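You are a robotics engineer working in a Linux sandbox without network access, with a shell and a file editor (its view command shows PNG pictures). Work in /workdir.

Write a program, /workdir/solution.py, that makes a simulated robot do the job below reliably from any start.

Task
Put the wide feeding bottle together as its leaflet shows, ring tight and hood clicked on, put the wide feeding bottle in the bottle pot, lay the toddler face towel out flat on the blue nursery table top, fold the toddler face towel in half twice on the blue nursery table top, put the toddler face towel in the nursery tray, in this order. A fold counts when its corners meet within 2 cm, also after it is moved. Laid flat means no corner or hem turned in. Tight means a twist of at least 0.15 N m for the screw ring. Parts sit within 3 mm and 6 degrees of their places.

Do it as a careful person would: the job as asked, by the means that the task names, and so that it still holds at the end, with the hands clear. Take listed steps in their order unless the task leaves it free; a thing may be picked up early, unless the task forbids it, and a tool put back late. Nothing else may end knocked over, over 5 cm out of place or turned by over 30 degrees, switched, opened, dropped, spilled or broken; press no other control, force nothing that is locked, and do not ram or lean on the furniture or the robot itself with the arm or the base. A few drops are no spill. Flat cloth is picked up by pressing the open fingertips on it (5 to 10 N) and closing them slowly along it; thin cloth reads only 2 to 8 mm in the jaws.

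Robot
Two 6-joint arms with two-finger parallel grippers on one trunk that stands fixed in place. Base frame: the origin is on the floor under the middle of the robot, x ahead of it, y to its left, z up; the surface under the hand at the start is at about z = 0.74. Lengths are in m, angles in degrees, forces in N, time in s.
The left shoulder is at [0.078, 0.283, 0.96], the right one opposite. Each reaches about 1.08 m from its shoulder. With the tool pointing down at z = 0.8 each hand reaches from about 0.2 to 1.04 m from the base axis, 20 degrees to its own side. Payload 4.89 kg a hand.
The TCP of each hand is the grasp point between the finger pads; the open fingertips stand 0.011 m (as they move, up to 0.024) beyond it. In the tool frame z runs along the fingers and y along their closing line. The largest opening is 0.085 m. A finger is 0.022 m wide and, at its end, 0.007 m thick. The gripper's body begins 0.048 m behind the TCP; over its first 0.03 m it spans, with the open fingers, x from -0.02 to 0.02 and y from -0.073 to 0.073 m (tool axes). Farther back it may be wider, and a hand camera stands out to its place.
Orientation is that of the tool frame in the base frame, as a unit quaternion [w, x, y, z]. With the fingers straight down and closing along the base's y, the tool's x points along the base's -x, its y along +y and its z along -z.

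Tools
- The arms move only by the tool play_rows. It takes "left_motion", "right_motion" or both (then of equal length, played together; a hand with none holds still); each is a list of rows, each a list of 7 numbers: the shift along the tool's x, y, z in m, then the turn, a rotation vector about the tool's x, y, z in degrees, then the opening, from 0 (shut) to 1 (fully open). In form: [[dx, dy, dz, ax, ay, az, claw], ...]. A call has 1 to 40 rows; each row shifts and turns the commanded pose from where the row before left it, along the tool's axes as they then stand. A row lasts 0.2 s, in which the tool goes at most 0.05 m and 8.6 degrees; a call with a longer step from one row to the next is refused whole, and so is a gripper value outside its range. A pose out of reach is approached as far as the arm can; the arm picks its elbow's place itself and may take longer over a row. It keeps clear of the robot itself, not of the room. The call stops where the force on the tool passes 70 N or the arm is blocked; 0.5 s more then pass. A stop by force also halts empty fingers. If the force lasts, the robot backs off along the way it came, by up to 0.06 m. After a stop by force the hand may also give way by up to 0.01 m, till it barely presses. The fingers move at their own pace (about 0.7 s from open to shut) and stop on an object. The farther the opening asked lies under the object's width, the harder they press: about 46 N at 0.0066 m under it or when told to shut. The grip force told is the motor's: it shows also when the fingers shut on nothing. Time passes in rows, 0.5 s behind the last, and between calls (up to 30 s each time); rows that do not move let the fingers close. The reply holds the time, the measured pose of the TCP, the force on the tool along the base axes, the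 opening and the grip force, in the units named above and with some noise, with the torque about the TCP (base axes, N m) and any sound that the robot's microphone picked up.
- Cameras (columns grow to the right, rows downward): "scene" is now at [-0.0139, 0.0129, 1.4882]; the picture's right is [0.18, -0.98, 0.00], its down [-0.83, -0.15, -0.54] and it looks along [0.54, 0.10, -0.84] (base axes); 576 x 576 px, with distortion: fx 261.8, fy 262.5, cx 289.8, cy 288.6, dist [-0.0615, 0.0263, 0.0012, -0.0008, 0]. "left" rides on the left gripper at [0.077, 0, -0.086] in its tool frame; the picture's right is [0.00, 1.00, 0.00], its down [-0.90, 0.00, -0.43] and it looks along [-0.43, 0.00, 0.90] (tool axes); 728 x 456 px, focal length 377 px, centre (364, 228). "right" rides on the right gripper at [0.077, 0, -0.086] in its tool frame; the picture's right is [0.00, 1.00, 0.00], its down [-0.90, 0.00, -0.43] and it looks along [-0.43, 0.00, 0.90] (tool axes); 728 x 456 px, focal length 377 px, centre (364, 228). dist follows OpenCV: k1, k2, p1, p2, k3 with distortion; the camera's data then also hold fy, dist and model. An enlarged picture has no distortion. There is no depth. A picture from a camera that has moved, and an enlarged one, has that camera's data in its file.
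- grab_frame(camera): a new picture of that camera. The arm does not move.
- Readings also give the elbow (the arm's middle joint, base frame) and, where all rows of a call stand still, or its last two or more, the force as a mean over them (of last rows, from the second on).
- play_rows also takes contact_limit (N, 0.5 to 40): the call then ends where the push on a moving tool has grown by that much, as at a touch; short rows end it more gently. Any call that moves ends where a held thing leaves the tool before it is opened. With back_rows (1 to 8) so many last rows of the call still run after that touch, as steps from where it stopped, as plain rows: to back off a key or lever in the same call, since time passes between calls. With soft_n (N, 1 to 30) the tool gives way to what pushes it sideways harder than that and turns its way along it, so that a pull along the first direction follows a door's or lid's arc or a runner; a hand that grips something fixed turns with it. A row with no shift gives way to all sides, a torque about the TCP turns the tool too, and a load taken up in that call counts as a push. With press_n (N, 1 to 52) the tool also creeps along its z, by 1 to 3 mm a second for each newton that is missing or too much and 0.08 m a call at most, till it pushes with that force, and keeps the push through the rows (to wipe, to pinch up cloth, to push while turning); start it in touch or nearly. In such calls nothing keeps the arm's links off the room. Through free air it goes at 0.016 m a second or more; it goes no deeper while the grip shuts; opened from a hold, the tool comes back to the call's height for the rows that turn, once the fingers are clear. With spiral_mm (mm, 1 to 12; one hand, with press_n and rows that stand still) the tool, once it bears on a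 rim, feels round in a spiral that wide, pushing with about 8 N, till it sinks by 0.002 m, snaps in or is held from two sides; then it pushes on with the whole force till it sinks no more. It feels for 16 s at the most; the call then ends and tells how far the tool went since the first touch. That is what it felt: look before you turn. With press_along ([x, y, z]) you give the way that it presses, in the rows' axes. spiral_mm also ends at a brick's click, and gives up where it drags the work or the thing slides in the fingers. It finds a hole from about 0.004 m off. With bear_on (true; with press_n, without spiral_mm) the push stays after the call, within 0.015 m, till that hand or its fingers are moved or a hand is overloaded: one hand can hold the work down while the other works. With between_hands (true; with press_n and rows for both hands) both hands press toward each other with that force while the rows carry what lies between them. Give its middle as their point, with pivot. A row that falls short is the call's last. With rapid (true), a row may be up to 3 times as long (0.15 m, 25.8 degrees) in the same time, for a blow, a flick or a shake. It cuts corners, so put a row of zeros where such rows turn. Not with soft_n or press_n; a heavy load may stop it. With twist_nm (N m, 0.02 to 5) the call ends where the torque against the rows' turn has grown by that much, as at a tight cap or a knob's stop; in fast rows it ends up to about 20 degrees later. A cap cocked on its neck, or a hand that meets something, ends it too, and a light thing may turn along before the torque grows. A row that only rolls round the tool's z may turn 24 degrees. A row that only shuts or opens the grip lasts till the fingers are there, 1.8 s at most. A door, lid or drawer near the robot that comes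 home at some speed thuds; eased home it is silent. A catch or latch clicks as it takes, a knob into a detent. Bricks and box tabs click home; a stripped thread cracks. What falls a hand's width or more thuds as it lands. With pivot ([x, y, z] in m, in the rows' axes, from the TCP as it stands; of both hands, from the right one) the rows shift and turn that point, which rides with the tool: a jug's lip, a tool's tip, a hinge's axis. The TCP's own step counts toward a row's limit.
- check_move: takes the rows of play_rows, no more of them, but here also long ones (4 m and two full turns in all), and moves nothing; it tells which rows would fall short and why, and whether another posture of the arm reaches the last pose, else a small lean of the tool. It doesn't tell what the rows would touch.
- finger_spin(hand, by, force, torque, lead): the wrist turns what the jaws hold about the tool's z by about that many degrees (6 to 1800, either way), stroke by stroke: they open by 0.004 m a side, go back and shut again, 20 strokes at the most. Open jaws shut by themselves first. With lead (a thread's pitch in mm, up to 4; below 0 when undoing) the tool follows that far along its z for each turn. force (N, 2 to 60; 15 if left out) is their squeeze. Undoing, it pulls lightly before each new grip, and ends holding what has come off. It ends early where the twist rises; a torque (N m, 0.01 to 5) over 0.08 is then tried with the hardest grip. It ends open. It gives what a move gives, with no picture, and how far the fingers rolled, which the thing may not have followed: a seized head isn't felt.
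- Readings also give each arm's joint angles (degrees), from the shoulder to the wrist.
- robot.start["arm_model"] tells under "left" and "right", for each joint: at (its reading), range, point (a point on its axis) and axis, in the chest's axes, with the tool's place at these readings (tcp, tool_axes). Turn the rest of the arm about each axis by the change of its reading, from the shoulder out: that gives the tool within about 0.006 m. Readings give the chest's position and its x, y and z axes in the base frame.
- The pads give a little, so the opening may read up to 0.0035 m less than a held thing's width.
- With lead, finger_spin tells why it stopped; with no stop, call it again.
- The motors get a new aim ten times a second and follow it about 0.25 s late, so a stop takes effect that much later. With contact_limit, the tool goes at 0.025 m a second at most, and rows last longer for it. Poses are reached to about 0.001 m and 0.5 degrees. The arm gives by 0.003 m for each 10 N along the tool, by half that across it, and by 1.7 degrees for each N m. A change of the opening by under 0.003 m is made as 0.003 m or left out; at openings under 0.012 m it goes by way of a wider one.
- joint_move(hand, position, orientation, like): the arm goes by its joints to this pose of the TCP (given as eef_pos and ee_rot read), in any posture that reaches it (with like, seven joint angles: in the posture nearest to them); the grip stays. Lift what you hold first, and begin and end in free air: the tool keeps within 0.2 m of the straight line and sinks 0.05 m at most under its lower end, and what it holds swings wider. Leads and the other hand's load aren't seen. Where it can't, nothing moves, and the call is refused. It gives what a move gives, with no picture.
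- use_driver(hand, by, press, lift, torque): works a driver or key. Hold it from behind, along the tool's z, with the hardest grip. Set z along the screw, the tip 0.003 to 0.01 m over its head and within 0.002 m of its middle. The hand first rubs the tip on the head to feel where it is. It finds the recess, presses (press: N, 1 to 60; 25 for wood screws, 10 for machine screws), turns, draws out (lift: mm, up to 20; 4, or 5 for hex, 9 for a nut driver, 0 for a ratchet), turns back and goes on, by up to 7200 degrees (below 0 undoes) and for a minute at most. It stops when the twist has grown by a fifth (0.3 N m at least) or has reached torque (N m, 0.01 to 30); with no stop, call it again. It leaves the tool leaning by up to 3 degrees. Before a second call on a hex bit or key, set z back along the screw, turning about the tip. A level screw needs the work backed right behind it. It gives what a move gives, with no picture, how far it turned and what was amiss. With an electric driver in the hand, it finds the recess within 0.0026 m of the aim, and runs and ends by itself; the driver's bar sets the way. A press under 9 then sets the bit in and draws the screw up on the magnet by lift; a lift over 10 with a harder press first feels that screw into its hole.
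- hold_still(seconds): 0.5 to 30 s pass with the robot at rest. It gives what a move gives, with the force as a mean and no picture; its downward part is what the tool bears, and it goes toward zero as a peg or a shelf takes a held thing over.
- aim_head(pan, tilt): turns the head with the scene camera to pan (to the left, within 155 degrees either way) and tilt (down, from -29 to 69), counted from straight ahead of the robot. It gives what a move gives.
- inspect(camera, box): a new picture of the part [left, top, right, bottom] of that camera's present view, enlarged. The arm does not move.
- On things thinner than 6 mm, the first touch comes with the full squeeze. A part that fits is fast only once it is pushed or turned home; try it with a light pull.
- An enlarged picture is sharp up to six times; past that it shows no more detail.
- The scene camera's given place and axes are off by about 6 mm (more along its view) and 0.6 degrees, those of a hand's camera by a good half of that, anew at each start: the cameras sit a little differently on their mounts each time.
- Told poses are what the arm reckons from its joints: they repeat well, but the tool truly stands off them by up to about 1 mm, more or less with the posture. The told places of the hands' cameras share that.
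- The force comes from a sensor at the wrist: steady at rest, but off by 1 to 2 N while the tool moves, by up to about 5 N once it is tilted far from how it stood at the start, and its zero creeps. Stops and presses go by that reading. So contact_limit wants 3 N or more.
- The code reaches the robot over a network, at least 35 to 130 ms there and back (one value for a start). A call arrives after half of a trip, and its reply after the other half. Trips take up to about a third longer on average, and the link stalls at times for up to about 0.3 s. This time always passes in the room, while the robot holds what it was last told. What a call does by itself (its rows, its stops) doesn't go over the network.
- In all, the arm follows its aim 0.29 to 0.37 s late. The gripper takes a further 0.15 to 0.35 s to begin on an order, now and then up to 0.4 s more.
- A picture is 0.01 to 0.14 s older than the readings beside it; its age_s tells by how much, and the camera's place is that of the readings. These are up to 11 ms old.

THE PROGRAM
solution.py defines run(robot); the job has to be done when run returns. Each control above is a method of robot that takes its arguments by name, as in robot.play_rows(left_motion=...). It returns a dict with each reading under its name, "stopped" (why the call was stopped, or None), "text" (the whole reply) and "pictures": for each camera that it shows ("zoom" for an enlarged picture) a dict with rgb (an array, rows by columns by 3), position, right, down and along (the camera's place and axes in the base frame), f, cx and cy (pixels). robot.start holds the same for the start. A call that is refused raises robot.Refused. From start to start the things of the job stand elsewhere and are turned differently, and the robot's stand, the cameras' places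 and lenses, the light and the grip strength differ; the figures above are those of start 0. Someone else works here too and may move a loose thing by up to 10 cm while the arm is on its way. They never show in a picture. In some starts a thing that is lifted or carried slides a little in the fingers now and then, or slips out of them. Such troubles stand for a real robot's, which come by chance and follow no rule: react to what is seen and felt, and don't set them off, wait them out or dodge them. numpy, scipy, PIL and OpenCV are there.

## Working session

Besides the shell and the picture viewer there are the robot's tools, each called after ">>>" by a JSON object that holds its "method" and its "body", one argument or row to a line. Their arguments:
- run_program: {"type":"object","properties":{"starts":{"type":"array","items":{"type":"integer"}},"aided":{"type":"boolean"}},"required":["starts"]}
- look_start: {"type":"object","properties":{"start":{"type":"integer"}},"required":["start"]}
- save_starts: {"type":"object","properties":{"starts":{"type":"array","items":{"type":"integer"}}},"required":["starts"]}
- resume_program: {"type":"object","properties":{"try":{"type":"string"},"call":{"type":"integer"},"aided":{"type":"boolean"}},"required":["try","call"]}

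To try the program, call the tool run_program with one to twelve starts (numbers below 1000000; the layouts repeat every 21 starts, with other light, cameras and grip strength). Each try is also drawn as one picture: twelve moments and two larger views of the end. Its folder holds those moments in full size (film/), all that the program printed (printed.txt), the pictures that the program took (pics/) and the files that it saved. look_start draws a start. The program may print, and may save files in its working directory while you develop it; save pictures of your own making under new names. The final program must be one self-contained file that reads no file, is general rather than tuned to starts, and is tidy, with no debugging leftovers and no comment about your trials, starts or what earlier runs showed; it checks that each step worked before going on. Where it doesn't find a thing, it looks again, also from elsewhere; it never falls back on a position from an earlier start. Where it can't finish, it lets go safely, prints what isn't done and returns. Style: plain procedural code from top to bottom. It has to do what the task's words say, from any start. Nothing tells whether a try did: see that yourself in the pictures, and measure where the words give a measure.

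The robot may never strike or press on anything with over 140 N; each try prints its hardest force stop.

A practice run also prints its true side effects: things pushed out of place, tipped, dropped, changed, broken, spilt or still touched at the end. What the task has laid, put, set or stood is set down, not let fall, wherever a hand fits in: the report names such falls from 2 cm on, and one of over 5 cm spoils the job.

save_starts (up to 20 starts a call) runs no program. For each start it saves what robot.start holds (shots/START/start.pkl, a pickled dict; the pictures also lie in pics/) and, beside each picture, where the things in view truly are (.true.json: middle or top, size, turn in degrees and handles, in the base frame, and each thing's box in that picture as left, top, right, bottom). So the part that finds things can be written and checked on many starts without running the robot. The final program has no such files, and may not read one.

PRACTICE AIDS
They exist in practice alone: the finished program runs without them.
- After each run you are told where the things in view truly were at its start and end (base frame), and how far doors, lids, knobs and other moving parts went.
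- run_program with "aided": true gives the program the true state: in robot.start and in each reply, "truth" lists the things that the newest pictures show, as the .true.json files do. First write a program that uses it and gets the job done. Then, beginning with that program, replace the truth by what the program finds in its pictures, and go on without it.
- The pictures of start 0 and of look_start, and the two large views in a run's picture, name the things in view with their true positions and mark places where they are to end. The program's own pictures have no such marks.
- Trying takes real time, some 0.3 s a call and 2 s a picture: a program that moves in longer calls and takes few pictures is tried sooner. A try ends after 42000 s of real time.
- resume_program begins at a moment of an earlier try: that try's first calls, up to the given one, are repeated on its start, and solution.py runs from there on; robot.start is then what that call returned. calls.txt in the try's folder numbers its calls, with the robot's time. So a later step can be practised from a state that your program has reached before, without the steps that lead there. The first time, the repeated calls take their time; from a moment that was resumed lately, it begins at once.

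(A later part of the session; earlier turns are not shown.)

```bash
cd /workdir; cat dev/s4_bottle.py
```

```text
# ---------------------------------------------------------------- the bottle

def room_at(xy, z, yaw, gap, but=()):
    """The least distance between a hand that points down and the things on the table."""
    discs = [((0, side * across), radius, over) for side in (-1, 1) for across, radius, over in
             ((gap / 2 + 0.004, 0.012, -0.022), (gap / 2 + 0.016, 0.017, 0.012), (0.053, 0.022, 0.043))]
    discs += [((0, 0), 0.045, 0.07), ((-0.077, 0), 0.04, 0.055)]
    room = 1.0
    for offset, radius, over in discs:
        centre, height = xy + turned(offset, yaw), z + over - TABLE
        for name in PLACE:
            if name not in but and height < height_of(name) + (0.03 if name == 'basket' else 0.004):
                room = min(room, gap_to(name, centre) - radius + (LEAFLET_LEAN * height if name == 'leaflet' else 0))
    return room


def grip_yaws(hand, name):
    """Two yaws at right angles between which the hand can roll round a part; the second is None without the room."""
    yaws = np.arange(-120, 121, 15)
    part = PARTS[name]
    rooms = np.array([room_at(PLACE[name][:2], TABLE + part['hold'], yaw, part['wide'], [name]) for yaw in yaws])
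    sweeps = np.array([rooms[first:first + 7].min() for first in range(len(yaws) - 6)])
    best = np.argmax(np.minimum(sweeps, 0.012) - 2e-5 * np.abs(yaws[:-6]))
    if sweeps[best] > 0.004 and hand == 'right':
        return yaws[best], yaws[best + 6]
    return yaws[np.argmax(np.minimum(rooms, 0.015) - 2e-5 * np.abs(yaws))], None


def free_spot(name, hand, near):
    """A place on the table, in reach of this hand and the right one, with room all round for the hand."""
    spots = grid(SCENE['middle'], 0.35, 0.01).reshape(-1, 2)
    spots = spots[(inside_table(spots) > 0.07) & (np.maximum(reach(hand, spots), reach('right', spots)) < 0.8)
                  & (reach('right', spots) > 0.36)]
    if 'leaflet' in PLACE:
        spots = spots[(PLACE['leaflet'][:2] - spots) @ heading(PLACE['leaflet'][2]) > 0.07]
    if len(spots) == 0:
        raise GiveUp('no part of the table top is in reach')
    room = np.zeros(len(spots))
    for other in PLACE:
        if other != name:
            tall = other == 'bottle' or name == 'bottle' and other in PARTS
            room = np.minimum(room, gap_to(other, spots) - (0.135 if tall else 0.085))
    return spots[np.argmax(room - 0.02 * np.linalg.norm(spots - near, axis=1))]


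def holds(hand):
    least, most = PARTS[HELD[hand][0]]['reads']
    return least < jaws(hand) < most


def lose(robot, hand):
    """Forgets a part that is no longer properly in the jaws."""
    PLACE.pop(HELD.pop(hand)[0], None)
    go(robot, hand, to(gap=0.06))


def release(robot, hand, gap):
    HELD.pop(hand, None)
    go(robot, hand, to(gap=gap), to(z=AIM[hand][2] + 0.03, step=0.015), to(z=max(TRAVEL, AIM[hand][2] + 0.03)))


def carry(robot, hand, xy, yaw, over):
    """Takes the held part to a place, its foot at least that high over the table. Tells if it is still held."""
    start = AIM[hand][:2]
    way = start + np.linspace(0, 1, 30)[:, None] * (xy - start)
    passed = [height_of(name) + SLIDE + 0.005 for name in PLACE if name != 'leaflet' and gap_to(name, way).min() < 0.11]
    z = TABLE + HELD[hand][1] + max([over] + passed)
    park(robot, [other for other in HANDS if other != hand])
    rise = [to(z=min(z, AIM[hand][2] + 0.015), step=0.008), to(z=z, step=0.035)] if AIM[hand][2] < z else []
    stopped = go(robot, hand, *rise, to(xy, z, yaw, step=0.04), to())
    if stopped and holds(hand):
        stopped = go(robot, hand, to(z=z), to(xy, z, yaw), to())
    if stopped or not holds(hand):
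        lose(robot, hand)
    return hand in HELD


def set_down(robot, hand):
    """Stands the held part on a free spot of the table."""
    name, hold = HELD[hand]
    spot = free_spot(name, hand, AIM[hand][:2])
    if carry(robot, hand, spot, 0, SLIDE + 0.01):
        go(robot, hand, to(z=TABLE + hold + SLIDE))
        go(robot, hand, to(z=TABLE + hold - 0.004, step=0.004), contact_limit=4)
        PLACE[name] = np.r_[tcp(hand)[:2], 0]
        release(robot, hand, FULLY_OPEN if name == 'sleeve' else 0.07)


def close_on(robot, name, centred):
    """Finds a standing part and shuts a hand on it; with centred, from two sides in turn, which puts it on the
    hand's axis. Gives the hand and, if the part was centred, its place."""
    part = PARTS[name]
    hold = TABLE + part['hold'] + (0.004 if name == 'bottle' and 'teat' in MOUNTED else 0)
    for _ in range(6):
        if name not in PLACE:
            search(robot, name)
        expected = PLACE[name][:2].copy()
        hand = 'right' if reach('right', expected) < max(0.85, reach('left', expected)) else 'left'
        travel(robot, hand, expected, grip_yaws(hand, name)[0], part['wide'], TRAVEL + 0.02 * (name == 'bottle'))
        if not glance(robot, hand, name):
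            del PLACE[name]
            continue
        xy = PLACE[name][:2]
        if np.linalg.norm(xy - expected) > 0.045:
            continue
        first, second = grip_yaws(hand, name)
        go(robot, hand, to(xy, yaw=first), to(z=max(hold + 0.02, 0.825, TABLE + height_of(name) + 0.025)))
        if go(robot, hand, to(z=hold, step=0.005), contact_limit=6):
            continue
        if find_near(hand_view(robot, hand, xy, 0.3), name, xy, 0.003)[0] < 0.2:
            continue
        line_up(robot, hand, tcp(hand)[:2], hold)
        place = None
        if centred and second is not None:
            go(robot, hand, to(gap=part['snug']))
            before, across = tcp(hand)[:2], heading(first + 90)
            go(robot, hand, to(gap=part['wide']), to(yaw=second, turn=23), to(), to(gap=0))
            place = tcp(hand)[:2] + across * ((before - tcp(hand)[:2]) @ across)
        else:
            go(robot, hand, to(gap=0))
        HELD[hand] = (name, tcp(hand)[2] - TABLE)
        if holds(hand):
            del PLACE[name]
            return hand, place
        release(robot, hand, part['wide'])
    raise GiveUp(f'the {name} could not be gripped')


def fetch(robot, name):
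    """Takes a part centred in the right hand, first moving it to where that can be done. Gives its place."""
    for _ in range(4):
        hand, place = close_on(robot, name, True)
        if place is not None:
            return place
        set_down(robot, hand)
    raise GiveUp(f'there is no room to centre the {name}')


def centre_bottle(robot):
    """Finds the bottle's axis by the fingers, which also lines up what lies on its neck."""
    PLACE['bottle'] = np.r_[fetch(robot, 'bottle'), 0]
    SCENE['axis'], SCENE['yaw'] = PLACE['bottle'][:2].copy(), AIM['right'][3]
    release(robot, 'right', PARTS['bottle']['wide'])


def stand_bottle_clear(robot):
    """Moves the bottle to where the hand can get at each of the other parts without touching it."""
    if 'bottle' not in PLACE:
        search(robot, 'bottle')
    crowded = any(name not in PLACE or gap_to(name, PLACE['bottle'][:2]) < 0.125 for name in PARTS if name != 'bottle')
    if crowded or reach('right', PLACE['bottle']) > 0.8:
        set_down(robot, close_on(robot, 'bottle', False)[0])
    centre_bottle(robot)


def bring_over_bottle(robot, name):
    """Fetches a part and holds it just over the bottle, on its axis, with the hand turned as it was when it found
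    that axis. Gives the hand's place for that, or None."""
    place, yaw = fetch(robot, name), SCENE['yaw']
    off = turned(place - tcp('right')[:2], yaw - AIM['right'][3])
    if 'bottle' not in PLACE or np.linalg.norm(PLACE['bottle'][:2] - SCENE['axis']) > 0.012:
        set_down(robot, 'right')
        centre_bottle(robot)
        return None
    target = SCENE['axis'] - off
    if not carry(robot, 'right', target, yaw, 0):
        return None
    if find_near(hand_view(robot, 'right'), 'bottle', SCENE['axis'], 0.003)[0] < 0.15:
        set_down(robot, 'right')
        search(robot, 'bottle')
        centre_bottle(robot)
        return None
    line_up(robot, 'right', target)
    return target


def over_seat(name):
    """How far the foot of the part in the right hand is over its seat."""
    return tcp('right')[2] - HELD['right'][1] - TABLE - PARTS[name]['seat']


def rock(robot):
    """Rocks the held part round on its foot under a light push, so that a rim under it guides it to the middle."""
    xy = AIM['right'][:2]
    leans = [to(xy, tilt=tilt, lean=lean) for tilt, lean in 5 * heading(np.arange(0, 721, 45))]
    go(robot, 'right', *leans, to(xy), to(), press_n=5, pivot=[0, 0, float(HELD['right'][1])])


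def lower_to_seat(robot, name, target, clear, slack):
    """Lowers the held part by touch from that far over its seat; where it lands on a rim, it rocks it and then tries
    close by."""
    seat = TABLE + PARTS[name]['seat'] + HELD['right'][1]
    go(robot, 'right', to(z=seat + clear, step=0.005), contact_limit=4)
    for shift in [np.zeros(2), *(0.0012 * heading(np.arange(0, 360, 90))), *(0.0022 * heading(np.arange(45, 360, 90)))]:
        line_up(robot, 'right', target + shift)
        touched = go(robot, 'right', to(z=seat - 0.007, step=0.003), contact_limit=4)
        if not touched or not holds('right'):
            return False
        before = 1.0
        while slack < over_seat(name) < before - 0.0015:
            before = over_seat(name)
            rock(robot)
        if over_seat(name) < slack:
            return True
        go(robot, 'right', to(z=tcp('right')[2] + 0.003), to(), to())
    return False


def seen_on_bottle(robot, name):
    view = hand_view(robot, 'right')
    fit, xy = find_near(view, name, SCENE['axis'], 0.009, PARTS[name]['seat'])
    return fit > 0.35 and np.linalg.norm(xy - SCENE['axis']) < 0.009


def note_mounted(name):
    MOUNTED.append(name)
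    PLACE.pop(name, None)
    LOOKS['bottle'].update(LOOKS[name])
    ROUND['bottle'] += [(height + PARTS[name]['seat'], radius) for height, radius in ROUND[name]]


def take_back(robot):
    """After a part did not go on: puts it down again, if it is still held, and finds the bottle's axis anew."""
    if 'right' in HELD:
        go(robot, 'right', to(z=TABLE + HELD['right'][1] + height_of('bottle') + SLIDE, step=0.015))
        set_down(robot, 'right')
    centre_bottle(robot)


def level_sleeve(robot):
    """Squeezes a sleeve level that has stuck askew on the bottle's shoulder, so that it slides on down."""
    fit, xy = find_near(hand_view(robot, 'right'), 'sleeve', SCENE['axis'], 0.03, 0.068)
    if fit > 0.35:
        go(robot, 'right', to(xy, yaw=SCENE['yaw'], gap=FULLY_OPEN), to(z=0.875))
        go(robot, 'right', to(z=0.828, step=0.005), contact_limit=4)
        go(robot, 'right', to(gap=0.05), to(gap=0.08), to(yaw=SCENE['yaw'] - 90, turn=23), to(), to(gap=0.05))
        PLACE['bottle'][:2] = xy
        release(robot, 'right', 0.08)


def mount_sleeve(robot):
    """The soft sleeve is held squashed, so the jaws let it round out as it passes the neck and then the body."""
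    for _ in range(4):
        if bring_over_bottle(robot, 'sleeve') is None:
            continue
        hold = TABLE + HELD['right'][1]
        if go(robot, 'right', to(z=hold + 0.107, step=0.005), contact_limit=3):
            take_back(robot)
            continue
        easing = [to(gap=gap) for gap in (0.033, 0.038, 0.042, 0.046)]
        go(robot, 'right', *easing, to(z=hold + 0.082, step=0.005), contact_limit=4)
        if jaws('right') < 0.055 or go(robot, 'right', to(z=0.81, step=0.005), contact_limit=4):
            z, yaw = AIM['right'][2:4]
            easing = [to(z=z - 0.003 * row, yaw=yaw - 8 * row, gap=0.047 + 0.003 * row) for row in range(1, 5)]
            go(robot, 'right', *easing, contact_limit=4)
        release(robot, 'right', 0.075)
        LOOKS['bottle'].update(LOOKS['sleeve'])
        if not seen_on_bottle(robot, 'sleeve'):
            level_sleeve(robot)
            centre_bottle(robot)
        if seen_on_bottle(robot, 'sleeve'):
            return note_mounted('sleeve')
        PLACE.pop('sleeve', None)
    raise GiveUp('the sleeve did not slide down the bottle')


def mount_on_neck(robot, name):
    for _ in range(4):
        target = bring_over_bottle(robot, name)
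        if target is None:
            continue
        if lower_to_seat(robot, name, target, 0.018, 0.007 if name == 'teat' else 0.004):
            release(robot, 'right', 0.055)
            if seen_on_bottle(robot, name):
                return note_mounted(name)
        take_back(robot)
    raise GiveUp(f'the {name} did not go onto the bottle')


def start_ring(robot):
    """Puts the ring over the teat and turns it onto the thread until it lifts the bottle. Gives how far it turned."""
    for _ in range(4):
        target = bring_over_bottle(robot, 'ring')
        if target is None:
            continue
        for _ in range(3):
            if not lower_to_seat(robot, 'ring', target, 0.02, 0.003):
                break
            go(robot, 'right', to(yaw=max(SCENE['yaw'] - 200, -130), turn=20), press_n=8)
            foot = tcp('right')[2]
            before = find_near(hand_view(robot, 'right'), 'sleeve', SCENE['axis'], 0.006, 0.011)[1]
            go(robot, 'right', to(z=foot + 0.02, step=0.007), to())
            after = find_near(hand_view(robot, 'right'), 'sleeve', SCENE['axis'], 0.012, 0.031)[1]
            if holds('right') and np.linalg.norm(after - before) < 0.004:
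                HELD['right'] = ('ring', foot - TABLE)
                del PLACE['bottle']
                return SCENE['yaw'] - AIM['right'][3]
            go(robot, 'right', to(yaw=SCENE['yaw'], turn=23))
        take_back(robot)
    raise GiveUp('the ring did not take the thread')


def turn_ring(robot, degrees):
    """Screws the ring on by that much, or off if below 0, stroke by stroke. Gives how far it went before it stuck."""
    done = 0.0
    while abs(degrees - done) > 1:
        stroke = np.clip(degrees - done, -330, 280)
        first = 150 if stroke > 0 else 190 + stroke
        go(robot, 'right', to(gap=0.062), to(yaw=first, turn=23), to(), to(gap=0))
        end = to(z=AIM['right'][2] - PITCH * stroke / 360, yaw=first - stroke, turn=12 if stroke > 0 else 20)
        stuck = go(robot, 'right', end, **{'twist_nm': 0.25} if stroke > 0 else {})
        done += first - AIM['right'][3]
        if stuck:
            break
    return done


def reseat_ring(robot, turns):
    """Unscrews a ring that has jammed, stirs the teat and the vent to the middle with it and starts it anew."""
    turn_ring(robot, -turns - 50)
    xy, z = AIM['right'][:2], AIM['right'][2]
    stirring = [to(xy + 0.003 * heading(angle)) for angle in range(0, 721, 45)]
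    go(robot, 'right', to(z=z + 0.0025), to(), *stirring, to(xy), to(z=z - 0.0015), to())
    go(robot, 'right', to(), to(yaw=AIM['right'][3] - 90, turn=15), press_n=4)
    return 90


def tighten_ring(robot, turns):
    """The left hand takes the bottle's body from the side, in the air, and the right hand screws the ring home. A ring
    that sticks long before the end of its thread has jammed on a vent that lies askew."""
    hold = HELD['right'][1]
    body, yaw, tilt = np.array([0.55, -0.05, 0.98]), -75, -80
    along = tool_axes([0, 0, 0, yaw, tilt, 0])[:, 2]
    near, far = body - 0.07 * along, body - 0.15 * along + [0, 0, 0.04]
    top = body[2] + hold - 0.062
    go(robot, 'right', to(z=top, step=0.035), to(body, step=0.04))
    if not holds('right'):
        raise GiveUp('the bottle slipped out of the hand')
    go(robot, 'left', to(far, far[2], yaw, FULLY_OPEN, tilt, step=0.08, turn=18), to(), rapid=True)
    go(robot, 'left', to(near, near[2], tilt=tilt), to(body, body[2], tilt=tilt, step=0.02), to(), to(gap=0))
    gripped, tight = 0.044 < jaws('left') < 0.06, False
    for attempt in range(6 * gripped):
        if attempt:
            turns = reseat_ring(robot, turns if turns < 1.4 * THREAD else 0)
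        turns += turn_ring(robot, 1.5 * THREAD - turns)
        tight = 0.8 * THREAD < turns < 1.4 * THREAD and holds('right')
        if tight:
            break
    hold -= top - tcp('right')[2]
    HELD['right'] = ('ring', hold)
    go(robot, 'left', to(gap=FULLY_OPEN), to(near, near[2], tilt=tilt, step=0.025), to(far, far[2], tilt=tilt))
    park(robot, ['left'])
    go(robot, 'right', to(SCENE['axis'], yaw=0), to(z=TABLE + hold + SLIDE, step=0.04))
    go(robot, 'right', to(z=TABLE + hold - 0.015, step=0.004), contact_limit=4)
    SCENE['axis'] = tcp('right')[:2]
    PLACE['bottle'] = np.r_[SCENE['axis'], 0]
    release(robot, 'right', 0.07)
    if not tight:
        raise GiveUp('the ring did not come tight')
    PARTS['ring']['seat'] -= PITCH * THREAD / 360
    PARTS['bottle'].update(hold=0.118, wide=0.070, snug=0.046, reads=PARTS['ring']['reads'])
    if not seen_on_bottle(robot, 'ring'):
        raise GiveUp('the bottle does not stand where it was put')
    note_mounted('ring')


def mount_hood(robot):
    for _ in range(4):
        target = bring_over_bottle(robot, 'hood')
        if target is None:
            continue
        if lower_to_seat(robot, 'hood', target, 0.02, 0.006):
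            for force in (35, 45, 52):
                heard = READING['text']
                go(robot, 'right', *[to()] * 4, press_n=force)
                if any(sound in heard + READING['text'] for sound in ('snap', 'click')):
                    note_mounted('hood')
                    HELD['right'] = ('hood', tcp('right')[2] - TABLE)
                    go(robot, 'right', to(z=tcp('right')[2] + 0.002))
                    del PLACE['bottle']
                    return
        take_back(robot)
    raise GiveUp('the hood did not click on')


def way_aside():
    """A way along the table's front edge that takes the pot off the towel's patch, or None if it is off it."""
    pot = PLACE.pop('pot')
    middle = towel_place(*TOWEL)[0]
    PLACE['pot'], pot = pot, pot[:2].copy()
    forward = heading(SCENE['edge'][2])
    front = pot - forward * (inside_table(pot) - 0.042)
    best = (abs((pot - middle) @ across(forward)) + 0.04, None)
    for shift in np.arange(-0.45, 0.45, 0.01) if best[0] < 0.28 else ():
        spot = front + shift * across(forward)
        passed = np.r_[np.linspace(pot, front, 10)[1:], np.linspace(front, spot, 30)]
        aside = min(abs((spot - middle) @ across(forward)), 0.33) - 0.02 * abs(shift) - 0.005 * (shift > 0)
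        free = all(gap_to(name, passed).min() > 0.04 for name in OBLONG if name in PLACE)
        if free and aside > best[0] and 0.3 < reach('right', spot) < 0.84:
            best = (aside, [pot, front, spot])
    return best[1]


def slide_pot(robot, way):
    """Draws the pot along a way by the bottle, which the right hand holds in it."""
    z, beyond = tcp('right')[2], way[-1] + 0.005 * unit(way[-1] - way[-2])
    go(robot, 'right', to(z=z + 0.003), *[to(spot, step=0.012) for spot in (*way[1:-1], beyond, way[-1])], to())
    go(robot, 'right', to(z=z - 0.004, step=0.003), contact_limit=4)
    PLACE['pot'][:2] = way[-1]


def put_in_pot(robot):
    """Stands the bottle in the pot, and slides that aside if it is in the towel's way. Gives the way that it went."""
    hold = HELD['right'][1]
    for _ in range(5):
        if 'pot' not in PLACE:
            search(robot, 'pot')
        pot = PLACE['pot'][:2]
        if not carry(robot, 'right', pot + (0.05, 0), 0, 0.075):
            raise GiveUp('the bottle slipped out of the hand')
        if not glance(robot, 'right', 'pot'):
            del PLACE['pot']
            continue
        pot = PLACE['pot'][:2]
        go(robot, 'right', to(pot, step=0.03), to())
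        touched = go(robot, 'right', to(z=TABLE + hold - 0.008, step=0.005), contact_limit=4)
        view = hand_view(robot, 'right')
        if touched and tcp('right')[2] < TABLE + hold + SLIDE and find_near(view, 'pot', pot, 0.006)[0] > 0.25:
            PLACE.pop('bottle', None)
            way = way_aside()
            if way:
                slide_pot(robot, way)
            release(robot, 'right', 0.075)
            MOUNTED.append('bottle')
            LOOKS['pot'].update(white=1, beige=1, pink=1)
            ROUND['pot'] += ROUND['bottle']
            return way
    raise GiveUp('the bottle did not go into the pot')


def return_pot(robot, way):
    """Slides the pot back to where it stood."""
    for _ in range(5):
        if 'pot' not in PLACE:
            search(robot, 'pot')
        travel(robot, 'right', PLACE['pot'][:2], 0, 0.08, 0.98)
        if not glance(robot, 'right', 'pot'):
            del PLACE['pot']
            continue
        pot = PLACE['pot'][:2].copy()
        if np.linalg.norm(pot - way[0]) < 0.02:
            return
        go(robot, 'right', to(pot), to(z=0.935))
        if not go(robot, 'right', to(z=TABLE + 0.142, step=0.005), contact_limit=4):
            go(robot, 'right', to(gap=0))
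            HELD['right'] = ('hood', 0.142)
            if holds('right'):
                slide_pot(robot, way[::-1] if np.linalg.norm(pot - way[0]) > 0.06 else [pot, way[0]])
        release(robot, 'right', 0.08)
    raise GiveUp('the pot is not back in its place')


def assemble_bottle(robot):
    stand_bottle_clear(robot)
    mount_sleeve(robot)
    centre_bottle(robot)
    mount_on_neck(robot, 'vent')
    mount_on_neck(robot, 'teat')
    centre_bottle(robot)
    tighten_ring(robot, start_ring(robot))
    mount_hood(robot)
```

```bash
cd /workdir; cat dev/s5a_cloth.py dev/s5b_towel.py
```

```text
# ---------------------------------------------------------------- the towel in pictures

def across(vector):
    return np.array([-vector[1], vector[0]])


def bearing(vector):
    return np.degrees(np.arctan2(vector[1], vector[0]))


def towel_outline(view):
    """Points 2 mm apart, anticlockwise round the largest patch of the towel's colour in a view, and its area."""
    cloth = cv2.morphologyEx(view['cloth'].astype(np.uint8), cv2.MORPH_OPEN, np.ones((3, 3), np.uint8))
    outlines = cv2.findContours(cloth, cv2.RETR_EXTERNAL, cv2.CHAIN_APPROX_NONE)[0]
    points = max(outlines, key=cv2.contourArea, default=np.zeros((1, 1, 2)))[:, 0, ::-1] * view['cell'] + view['corner']
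    area = cv2.contourArea(points.astype(np.float32), oriented=True)
    if abs(area) < 0.001:
        return None, 0.0
    points = gaussian_filter1d(points[::1 if area > 0 else -1], 1.2, axis=0, mode='wrap')
    along = np.cumsum(np.linalg.norm(points - np.roll(points, 1, 0), axis=1))
    marks = np.arange(0, along[-1], 0.002)
    return np.stack([np.interp(marks, along, part, period=along[-1]) for part in points.T], 1), abs(area)


def corners_of(view, outline):
    """The pointed places of an outline, each with its two edges and with the log odds against its being one of the
    towel's own corners, which are square, evenly shaded and stand well out from the rest."""
    ahead, behind = np.roll(outline, -10, 0) - outline, np.roll(outline, 10, 0) - outline
    angles = np.degrees(np.arctan2(*ahead.T) - np.arctan2(*behind.T)) % 360
    light = cv2.GaussianBlur(view['light'], (0, 0), 0.8)
    steps = np.array([(a, b) for a in range(4, 18, 2) for b in range(4, 22 - a, 2)]) * 0.001
    corners = []
    for at in np.flatnonzero((angles < 140) & (angles == minimum_filter1d(angles, 19, mode='wrap'))):
        tip = outline[at]
        sides = [outline[(at + way * np.arange(2, 16)) % len(outline)] for way in (1, -1)]
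        edges = np.array([unit(side[-4:].mean(0) - side[:4].mean(0)) for side in sides])
        close = np.array([unit(side[4:7].mean(0) - side[:3].mean(0)) for side in sides])
        skew = abs(np.degrees(np.arccos(np.clip(close[0] @ close[1], -1, 1))) - 86)
        shading = min(sample(view, light, tip + steps @ close).std(), 0.15)
        doubt = 0.7 + skew / 19 + shading / 0.04 - np.linalg.norm(tip - outline.mean(0)) / 0.06
        corners.append({'tip': tip, 'edges': edges, 'doubt': doubt, 'rim': np.concatenate([[tip], *sides]),
                        'angle': np.degrees(np.arccos(np.clip(edges[0] @ edges[1], -1, 1)))})
    return corners


def look_at_towel(robot, z=CLOTH):
    """The towel's outline, area and corners as the head camera sees them with the hands aside."""
    outline = towel_outline(survey(robot))[0]
    if outline is None:
        raise GiveUp('the towel is not to be seen')
    middle = (outline.min(0) + outline.max(0)) / 2
    half = np.ptp(outline, axis=0).max() / 2 + 0.06
    view = plan_view(enlarged(robot, middle, half), middle, half + 0.06, 0.001, z)
    outline, area = towel_outline(view)
    if outline is None:
        raise GiveUp('the towel is not to be seen')
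    return outline, area, corners_of(view, outline)


def corner_below(robot, hand, expected, within=0.03):
    """The corner that a hand's camera sees at about the expected place, or None."""
    view = hand_view(robot, hand, expected, 0.14, CLOTH)
    outline = towel_outline(view)[0]
    corners = [] if outline is None else corners_of(view, outline)
    corners = [corner for corner in corners if np.linalg.norm(corner['tip'] - expected) < within]
    return min(corners, key=lambda corner: np.linalg.norm(corner['tip'] - expected), default=None)


def outermost(corner, way):
    """The tip of the oblong, with a side along that way, that takes in all the layers at a corner."""
    axes = np.array([way, across(way)])
    axes *= -np.sign(axes @ corner['edges'].sum(0))[:, None]
    return (corner['rim'] @ axes.T).max(0) @ axes


def box_of(outline):
    """The four corners of the smallest oblong round an outline: near left, near right, far left, far right."""
    points = cv2.boxPoints(cv2.minAreaRect(outline.astype(np.float32))).astype(float)
    left, right = np.split(points[np.argsort(-points[:, 1])], 2)
    return np.stack([left[np.argsort(left[:, 0])], right[np.argsort(right[:, 0])]], 1).reshape(4, 2)


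# ---------------------------------------------------------------- spreading the towel

def spot_grip(spot, yaw):
    """A pinch that closes on a spot from both sides."""
    return {'start': spot, 'end': spot, 'yaw': yaw, 'lean': 0.0, 'gap': PINCH_GAP}


def edge_grip(point, inward, yaw, lean=0.0, flap=FLAP, gap=PINCH_GAP):
    """A pinch of an edge at a point: one finger pins the cloth a flap's length in, and the other, which the lean
    brings lower, sweeps up to it."""
    return {'start': point + inward * (flap - gap / 2), 'end': point + inward * (flap - 0.003), 'yaw': yaw, 'gap': gap,
            'lean': lean * np.sign(inward @ heading(yaw + 90))}


def corner_grip(corner, toward):
    """A pinch of a corner, on the hem that leads toward a point, or astride the tip if that is a narrow one."""
    if corner['angle'] < 62:
        middle = unit(corner['edges'].sum(0))
        return spot_grip(corner['tip'] + 0.032 * middle, bearing(middle))
    which = np.argmax(corner['edges'] @ (toward - corner['tip']))
    hem = corner['edges'][which]
    inset = INSET + max(0.0, FLAP * (corner['edges'][1 - which] @ hem))
    return edge_grip(corner['tip'] + inset * hem, across(hem) * (1 - 2 * which), bearing(hem))


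def can_grip(hand, grip):
    """Tells if a hand can make a pinch, and sets its yaw to one that the wrist can take."""
    grip['yaw'] = (grip['yaw'] + 90 * SIDE[hand] + 180) % 360 - 180 - 90 * SIDE[hand]
    if grip['yaw'] * SIDE[hand] > 60 or abs(grip['yaw'] - bearing(grip['start'] - SHOULDER[hand])) > 168:
        grip.update(yaw=grip['yaw'] - 180 * np.sign(grip['yaw']), lean=-grip['lean'])
    return (0.3 < reach(hand, grip['start']) < 0.88 and inside_table(grip['start']) > 0.008
            and room_at(grip['start'], TABLE + 0.028, grip['yaw'], grip['gap']) > 0.001)


def arms_apart(spots):
    """Tells if both hands can be at their spots at once, with the wrists and forearms clear of each other."""
    arms = []
    for hand in HANDS:
        way = unit(spots[hand] - SHOULDER[hand])
        wrist = spots[hand] - 0.1 * way
        joints = [spots[hand], wrist, wrist + 0.127 * SIDE[hand] * across(way), ARM_BASE[hand]]
        arms.append(np.concatenate([np.linspace(*link, 10) for link in zip(joints, joints[1:])]))
    return np.linalg.norm(arms[0][:, None] - arms[1], axis=-1).min() > HANDS_APART


def hover(robot, grips, z=0.82):
    """Brings the open hands over their pinches, from the sides where there are two."""
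    park(robot, [hand for hand in HANDS if hand not in grips])
    side = 0.04 * (len(grips) - 1)
    play(robot, [{hand: to(z=max(AIM[hand][2], TRAVEL)) for hand in grips},
                 {hand: to(grip['start'] + (0, side * SIDE[hand]), 0.94, grip['yaw'], grip['gap'], step=0.09, turn=20)
                  for hand, grip in grips.items()}, {hand: to() for hand in grips}], rapid=True)
    play(robot, [{hand: to(grip['start'], TRAVEL) for hand, grip in grips.items()}, {hand: to(z=z) for hand in grips},
                 {hand: to() for hand in grips}])


def has_cloth(hand):
    return 0.0015 < jaws(hand) < 0.035 and AIM[hand][6] < 0.001


def pinch(robot, grips, low):
    """Presses the open fingertips on the cloth, from a height just over it, closes them and lifts a little.
    Gives the hands that then hold cloth."""
    if play(robot, [{hand: to(grip['start'], yaw=grip['yaw'], lean=grip['lean']) for hand, grip in grips.items()},
                    {hand: to(z=low, step=0.012) for hand in grips}]):
        return []
    for _ in range(3):
        play(robot, [{hand: to() for hand in grips}] * 6, press_n=7)
        if all(READING[hand + '_contact_force'][2] > 4 for hand in grips):
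            break
    closing = [{hand: to(grip['start'] + (grip['end'] - grip['start']) * part, gap=grip['gap'] * (1 - part),
                         lean=grip['lean']) for hand, grip in grips.items()} for part in (*np.linspace(0, 1, 9), 1)]
    play(robot, closing, press_n=7)
    play(robot, [{hand: to(z=tcp(hand)[2] + 0.012, step=0.008) for hand in grips}, {hand: to() for hand in grips}])
    return [hand for hand in grips if has_cloth(hand)]


def let_go(robot, hands, gap=0.05):
    play(robot, [{hand: to(gap=gap) for hand in hands}, {hand: to(z=AIM[hand][2] + 0.03, step=0.012) for hand in hands},
                 {hand: to(z=max(AIM[hand][2] + 0.03, TRAVEL)) for hand in hands}])


def towel_place(depth, width, yaws=range(-20, 21, 5)):
    """The middle and yaw of the roomiest oblong of that size on the table, the room round it, and how long a run-up
    there is to its near side. At worst it reaches over the rim of the basket or the tray."""
    box = np.array([(-1, 1), (-1, -1), (1, -1), (1, 1)]) * (depth / 2, width / 2)
    sides = np.concatenate([np.linspace(box[at - 1], box[at], 6)[1:] for at in range(4)])
    middles = grid(SCENE['middle'], 0.168, 0.008).reshape(-1, 2)
    best = (-9.0,)
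    for yaw in yaws:
        points, corners = middles[:, None] + turned(sides, yaw), middles[:, None] + turned(box, yaw)
        firm = [inside_table(corners).min(1) + 0.005,
                0.9 - np.maximum(reach('left', corners[:, 3]), reach('right', corners[:, 2]))]
        firm += [gap_to(name, points[:, 14:]).min(1) - 0.015 * (name == 'leaflet') for name in PLACE]
        run_up = np.minimum((corners[:, :2, 0].min(1) - 0.28) / max(heading(yaw)[0], 0.01), 0.1)
        if 'pot' in PLACE:
            offset = turned(PLACE['pot'][:2] - middles, -yaw)
            beyond = np.abs(offset) - box[3]
            firm += [np.linalg.norm(np.maximum(beyond, 0), axis=1) + np.minimum(beyond.max(1), 0) - 0.04,
                     gap_to('pot', corners).min(1) - 0.035]
            run_up = np.where((offset[:, 0] < 0) & (beyond[:, 1] < 0.045), np.minimum(run_up, beyond[:, 0] - 0.045), run_up)
        rooms = np.minimum(firm + [gap_to(name, points).min(1) for name in PLACE], 0.06)
        score = rooms.min(0) + 0.3 * rooms.mean(0) + 3 * np.minimum(firm, 0).sum(0) + 0.25 * np.minimum(run_up, 0.07)
        at = np.argmax(score - 0.02 * np.linalg.norm(middles - SCENE['middle'], axis=1))
        if score[at] - 2e-4 * abs(yaw) > best[0]:
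            best = (score[at] - 2e-4 * abs(yaw), middles[at], yaw, rooms.min(0)[at], run_up[at])
    return best[1:]


def held_line(hands, middle, yaw, width, z, **pace):
    """Ends for one hand at a place, or for two side by side about it, no higher than the arms reach there."""
    spots = {hand: middle + SIDE[hand] * (len(hands) - 1) * width / 2 * heading(yaw + 90) for hand in hands}
    z = min([z] + [0.95 + 2 * max(0.875 - reach(hand, spot), 0) for hand, spot in spots.items()])
    return {hand: to(spot, z, np.clip(yaw - 90 * SIDE[hand], -150, 150), **pace) for hand, spot in spots.items()}


def hang_up(robot, hands):
    """Lifts the pinched towel over the free part of the table, and draws it taut if two hands hold it. Gives the
    hands that still hold it and, if two, how far they are apart."""
    middle = towel_place(*TOWEL)[0]
    between = AIM[hands[0]][:2] - AIM[hands[-1]][:2]
    halfway = (AIM[hands[0]][:2] - between / 2 + middle) / 2
    width = max(np.linalg.norm(between) - 0.015, HANDS_APART)
    play(robot, [{hand: to(z=0.96, step=0.035) for hand in hands},
                 held_line(hands, halfway, bearing(-across(between)) / 2 * (len(hands) - 1), width, 1.09, step=0.04),
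                 held_line(hands, middle, 0, width, HANG, step=0.04), {hand: to() for hand in hands}])
    if len(hands) == 2 and all(map(has_cloth, hands)):
        play(robot, [held_line(HANDS, middle, 0, 0.43, HANG, step=0.004)], contact_limit=3)
    empty = [hand for hand in hands if not has_cloth(hand)]
    if empty:
        play(robot, [{hand: to(gap=0.05) for hand in empty}])
        park(robot, empty)
    hands = [hand for hand in hands if hand not in empty]
    return hands, np.linalg.norm(tcp('left') - tcp('right')) * (len(hands) == 2)


def lift_and_lay(robot, hands, by_corners=True):
    """Lets the pinched towel hang and draws it out over the table, its lowest point trailing. Gives what that tells
    of the towel: the way it was drawn, whether it hung by a whole hem, and the log odds of a corner at each hand."""
    hands, taut = hang_up(robot, hands)
    if not hands:
        return {}
    odds = [np.clip((0.007 - jaws(hand)) / 0.001, -3, 2.5) if by_corners else -3 for hand in hands]
    hems = [side for side in TOWEL if abs(taut + 0.03 - side) < 0.022 and min(odds) > -2.5]
    depth = sum(TOWEL) - hems[0] if hems else 0.23 if taut > 0.37 else 0.32 if taut else 0.4 if by_corners else 0.35
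    if taut:
        middle, yaw, room, run_up = towel_place(depth, hems[0] if hems else 0.85 * taut)
    else:
        middle, yaw, room, run_up = towel_place(depth, 0.15, -SIDE[hands[0]] * np.arange(30, 91, 10))
    width = max(taut - 0.012 + (2 * np.clip(room - 0.05, -0.05, 0) if taut > 0.33 else 0), HANDS_APART)
    forward = heading(yaw)
    way = [(depth / 2, HANG), (-run_up, HANG), *[(-run_up, min(TABLE + depth + (0 if hems else 0.045), HANG))] * 3,
           (0.055, TABLE + depth - 0.055), (depth - LANDS - 0.025, TABLE + 0.045), (depth - LANDS, TABLE + 0.032)]
    play(robot, [held_line(hands, middle + (part - depth / 2) * forward, yaw, width, z, step=0.03) for part, z in way])
    held = [(AIM[hand][:2] + 0.015 * forward, own) for hand, own in zip(hands, odds)]
    let_go(robot, hands)
    return {'forward': forward, 'hem': bool(hems), 'held': held}


def pull_from_heap(robot, outline):
    """Pinches the towel in its middle, as it lies heaped, and lays it on the table."""
    spots = grid(outline.mean(0), 0.1, 0.01).reshape(-1, 2)
    depths = np.array([cv2.pointPolygonTest(outline.astype(np.float32), tuple(spot), True) for spot in spots])
    for name in PLACE:
        depths = np.minimum(depths, np.abs(gap_to(name, spots)) - (0.06 if name in ('pot', 'leaflet') else 0.02))
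    spot = spots[depths.argmax()]
    hand = min(HANDS, key=lambda one: reach(one, spot))
    grips = {hand: spot_grip(spot, max((0, -90 * SIDE[hand], 90 * SIDE[hand]),
                                       key=lambda yaw: min(room_at(spot, 0.78, yaw, PINCH_GAP, ['basket']), 0.01)))}
    hover(robot, grips, 0.86)
    go(robot, hand, to(z=0.78, step=0.005), contact_limit=5)
    view = hand_view(robot, hand, spot, 0.1, TABLE + 0.02)
    under = grid(spot - 0.025 * heading(grips[hand]['yaw']), 0.02, 0.004)
    if sample(view, view['cloth'], under).mean() > 0.5 and pinch(robot, grips, AIM[hand][2]):
        return lift_and_lay(robot, [hand], False)
    let_go(robot, [hand], PINCH_GAP)
    return {}


def best_corners(outline, area, corners, last, failed, tried):
    """Two corners, by hand, that the hands can pinch at once and that promise to open the towel; failing that, one.
    What trailed in the last laying is likely one of the towel's own corners; where a pinch has failed counts less,
    and so does a choice that has been tried before."""
    held = last.get('held', [])
    hints = held + [(place, -2.0) for place in failed]
    if last and area < 0.8 * np.prod(TOWEL):
        hints.append((outline[np.argmin(outline @ last['forward'])], 2.5))
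    for corner in corners:
        odds = sum(own for place, own in hints if np.linalg.norm(corner['tip'] - place) < 0.045) - corner['doubt']
        corner['trust'] = 1 / (1 + np.exp(-odds))
        corner['held'] = any(np.linalg.norm(corner['tip'] - place) < 0.05 for place, _ in held)
    rooms = [towel_place(*size)[2] for size in (TOWEL[::-1], TOWEL)]
    choices = []
    for left, right in permutations(corners, 2):
        grips = {'left': corner_grip(left, right['tip']), 'right': corner_grip(right, left['tip'])}
        if all(can_grip(hand, grips[hand]) for hand in HANDS) and arms_apart({hand: grips[hand]['end'] for hand in HANDS}):
            between = left['tip'] - right['tip']
            worth = left['trust'] * right['trust'] * (1 + 0.4 * unit(between)[1])
            worth *= 0.3 if np.linalg.norm(between) > TOWEL[1] + 0.03 else 1
            worth *= (0.15 if last['hem'] else 0.03) if left['held'] and right['held'] else 1
            if area > 0.8 * np.prod(TOWEL):
                worth *= np.clip(1 + 25 * (rooms[int(np.linalg.norm(between) > np.mean(TOWEL))] - 0.02), 0.1, 1)
            choices.append((worth, {'left': left, 'right': right}))
    for corner, hand in product(corners, HANDS):
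        if can_grip(hand, corner_grip(corner, SCENE['middle'])):
            worth = 0.03 * corner['trust'] * (0.3 if corner['held'] else 1) * (1.5 - reach(hand, corner['tip']))
            choices.append((worth, {hand: corner}))
    for at, (worth, chosen) in enumerate(choices):
        for before in tried:
            if before.keys() == chosen.keys() and all(
                    np.linalg.norm(before[hand]['tip'] - chosen[hand]['tip']) < 0.045 for hand in chosen):
                choices[at] = (0.4 * choices[at][0], chosen)
    return max(choices, key=lambda choice: choice[0], default=(0, {}))[1]


def grip_corners(robot, corners):
    """Pinches a corner with each hand that has one, after a look from close by. Gives the hands that failed."""
    toward = {hand: corners[other]['tip'] if other in corners else SCENE['middle'] for hand, other in (HANDS, HANDS[::-1])}
    grips = {hand: corner_grip(corner, toward[hand]) for hand, corner in corners.items()}
    for hand, grip in grips.items():
        can_grip(hand, grip)
    hover(robot, grips)
    seen = {hand: corner_below(robot, hand, corner['tip']) for hand, corner in corners.items()}
    if None in seen.values():
        return [hand for hand in corners if seen[hand] is None]
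    for hand, key in product(corners, ('start', 'end')):
        grips[hand][key] = grips[hand][key] + seen[hand]['tip'] - corners[hand]['tip']
    holding = pinch(robot, grips, TABLE + 0.04)
    return [hand for hand in corners if hand not in holding]


def full_size(tips, slack):
    """Tells if four corners, in the order of box_of, span the whole towel."""
    sides = np.linalg.norm(tips[[0, 2, 0, 1]] - tips[[1, 3, 2, 3]], axis=1)
    return (sides > np.repeat(TOWEL if sides[:2].sum() < sides[2:].sum() else TOWEL[::-1], 2) - slack).all()


def flat_corners(outline, corners):
    """The corners, in the order of box_of, if the towel lies as a whole oblong of its full size; else None."""
    box = box_of(outline)
    own = [min(corners, key=lambda corner: np.linalg.norm(corner['tip'] - place), default=None) for place in box]
    if None in own or any(np.linalg.norm(corner['tip'] - place) > 0.025 or abs(corner['angle'] - 90) > 20
                          for corner, place in zip(own, box)):
        return None
    tips = np.array([corner['tip'] for corner in own])
    return tips if full_size(tips, 0.016) else None


def spread_towel(robot, anew):
    """Lays the towel out by its most promising corners, again and again, till it lies flat. Gives its corners."""
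    last, failed, tried = {}, [], []
    for _ in range(24):
        outline, area, corners = look_at_towel(robot)
        tips = flat_corners(outline, corners)
        if tips is not None and (last or not anew):
            return tips
        if any(gap_to(name, outline.mean(0)) < 0.02 for name in ('basket', 'tray') if name in PLACE):
            last, failed = pull_from_heap(robot, look_at_towel(robot, TABLE + 0.035)[0]), []
            continue
        chosen = best_corners(outline, area, corners, last, failed, tried)
        tried.append(chosen)
        if not chosen or len(failed) > 4:
            last, failed = pull_from_heap(robot, outline), []
            continue
        missed = grip_corners(robot, chosen)
        if missed:
            let_go(robot, chosen, PINCH_GAP)
            failed += [chosen[hand]['tip'] for hand in missed]
        else:
            last, failed = lift_and_lay(robot, [hand for hand in HANDS if hand in chosen]), []
    raise GiveUp('the towel does not lie flat')
```

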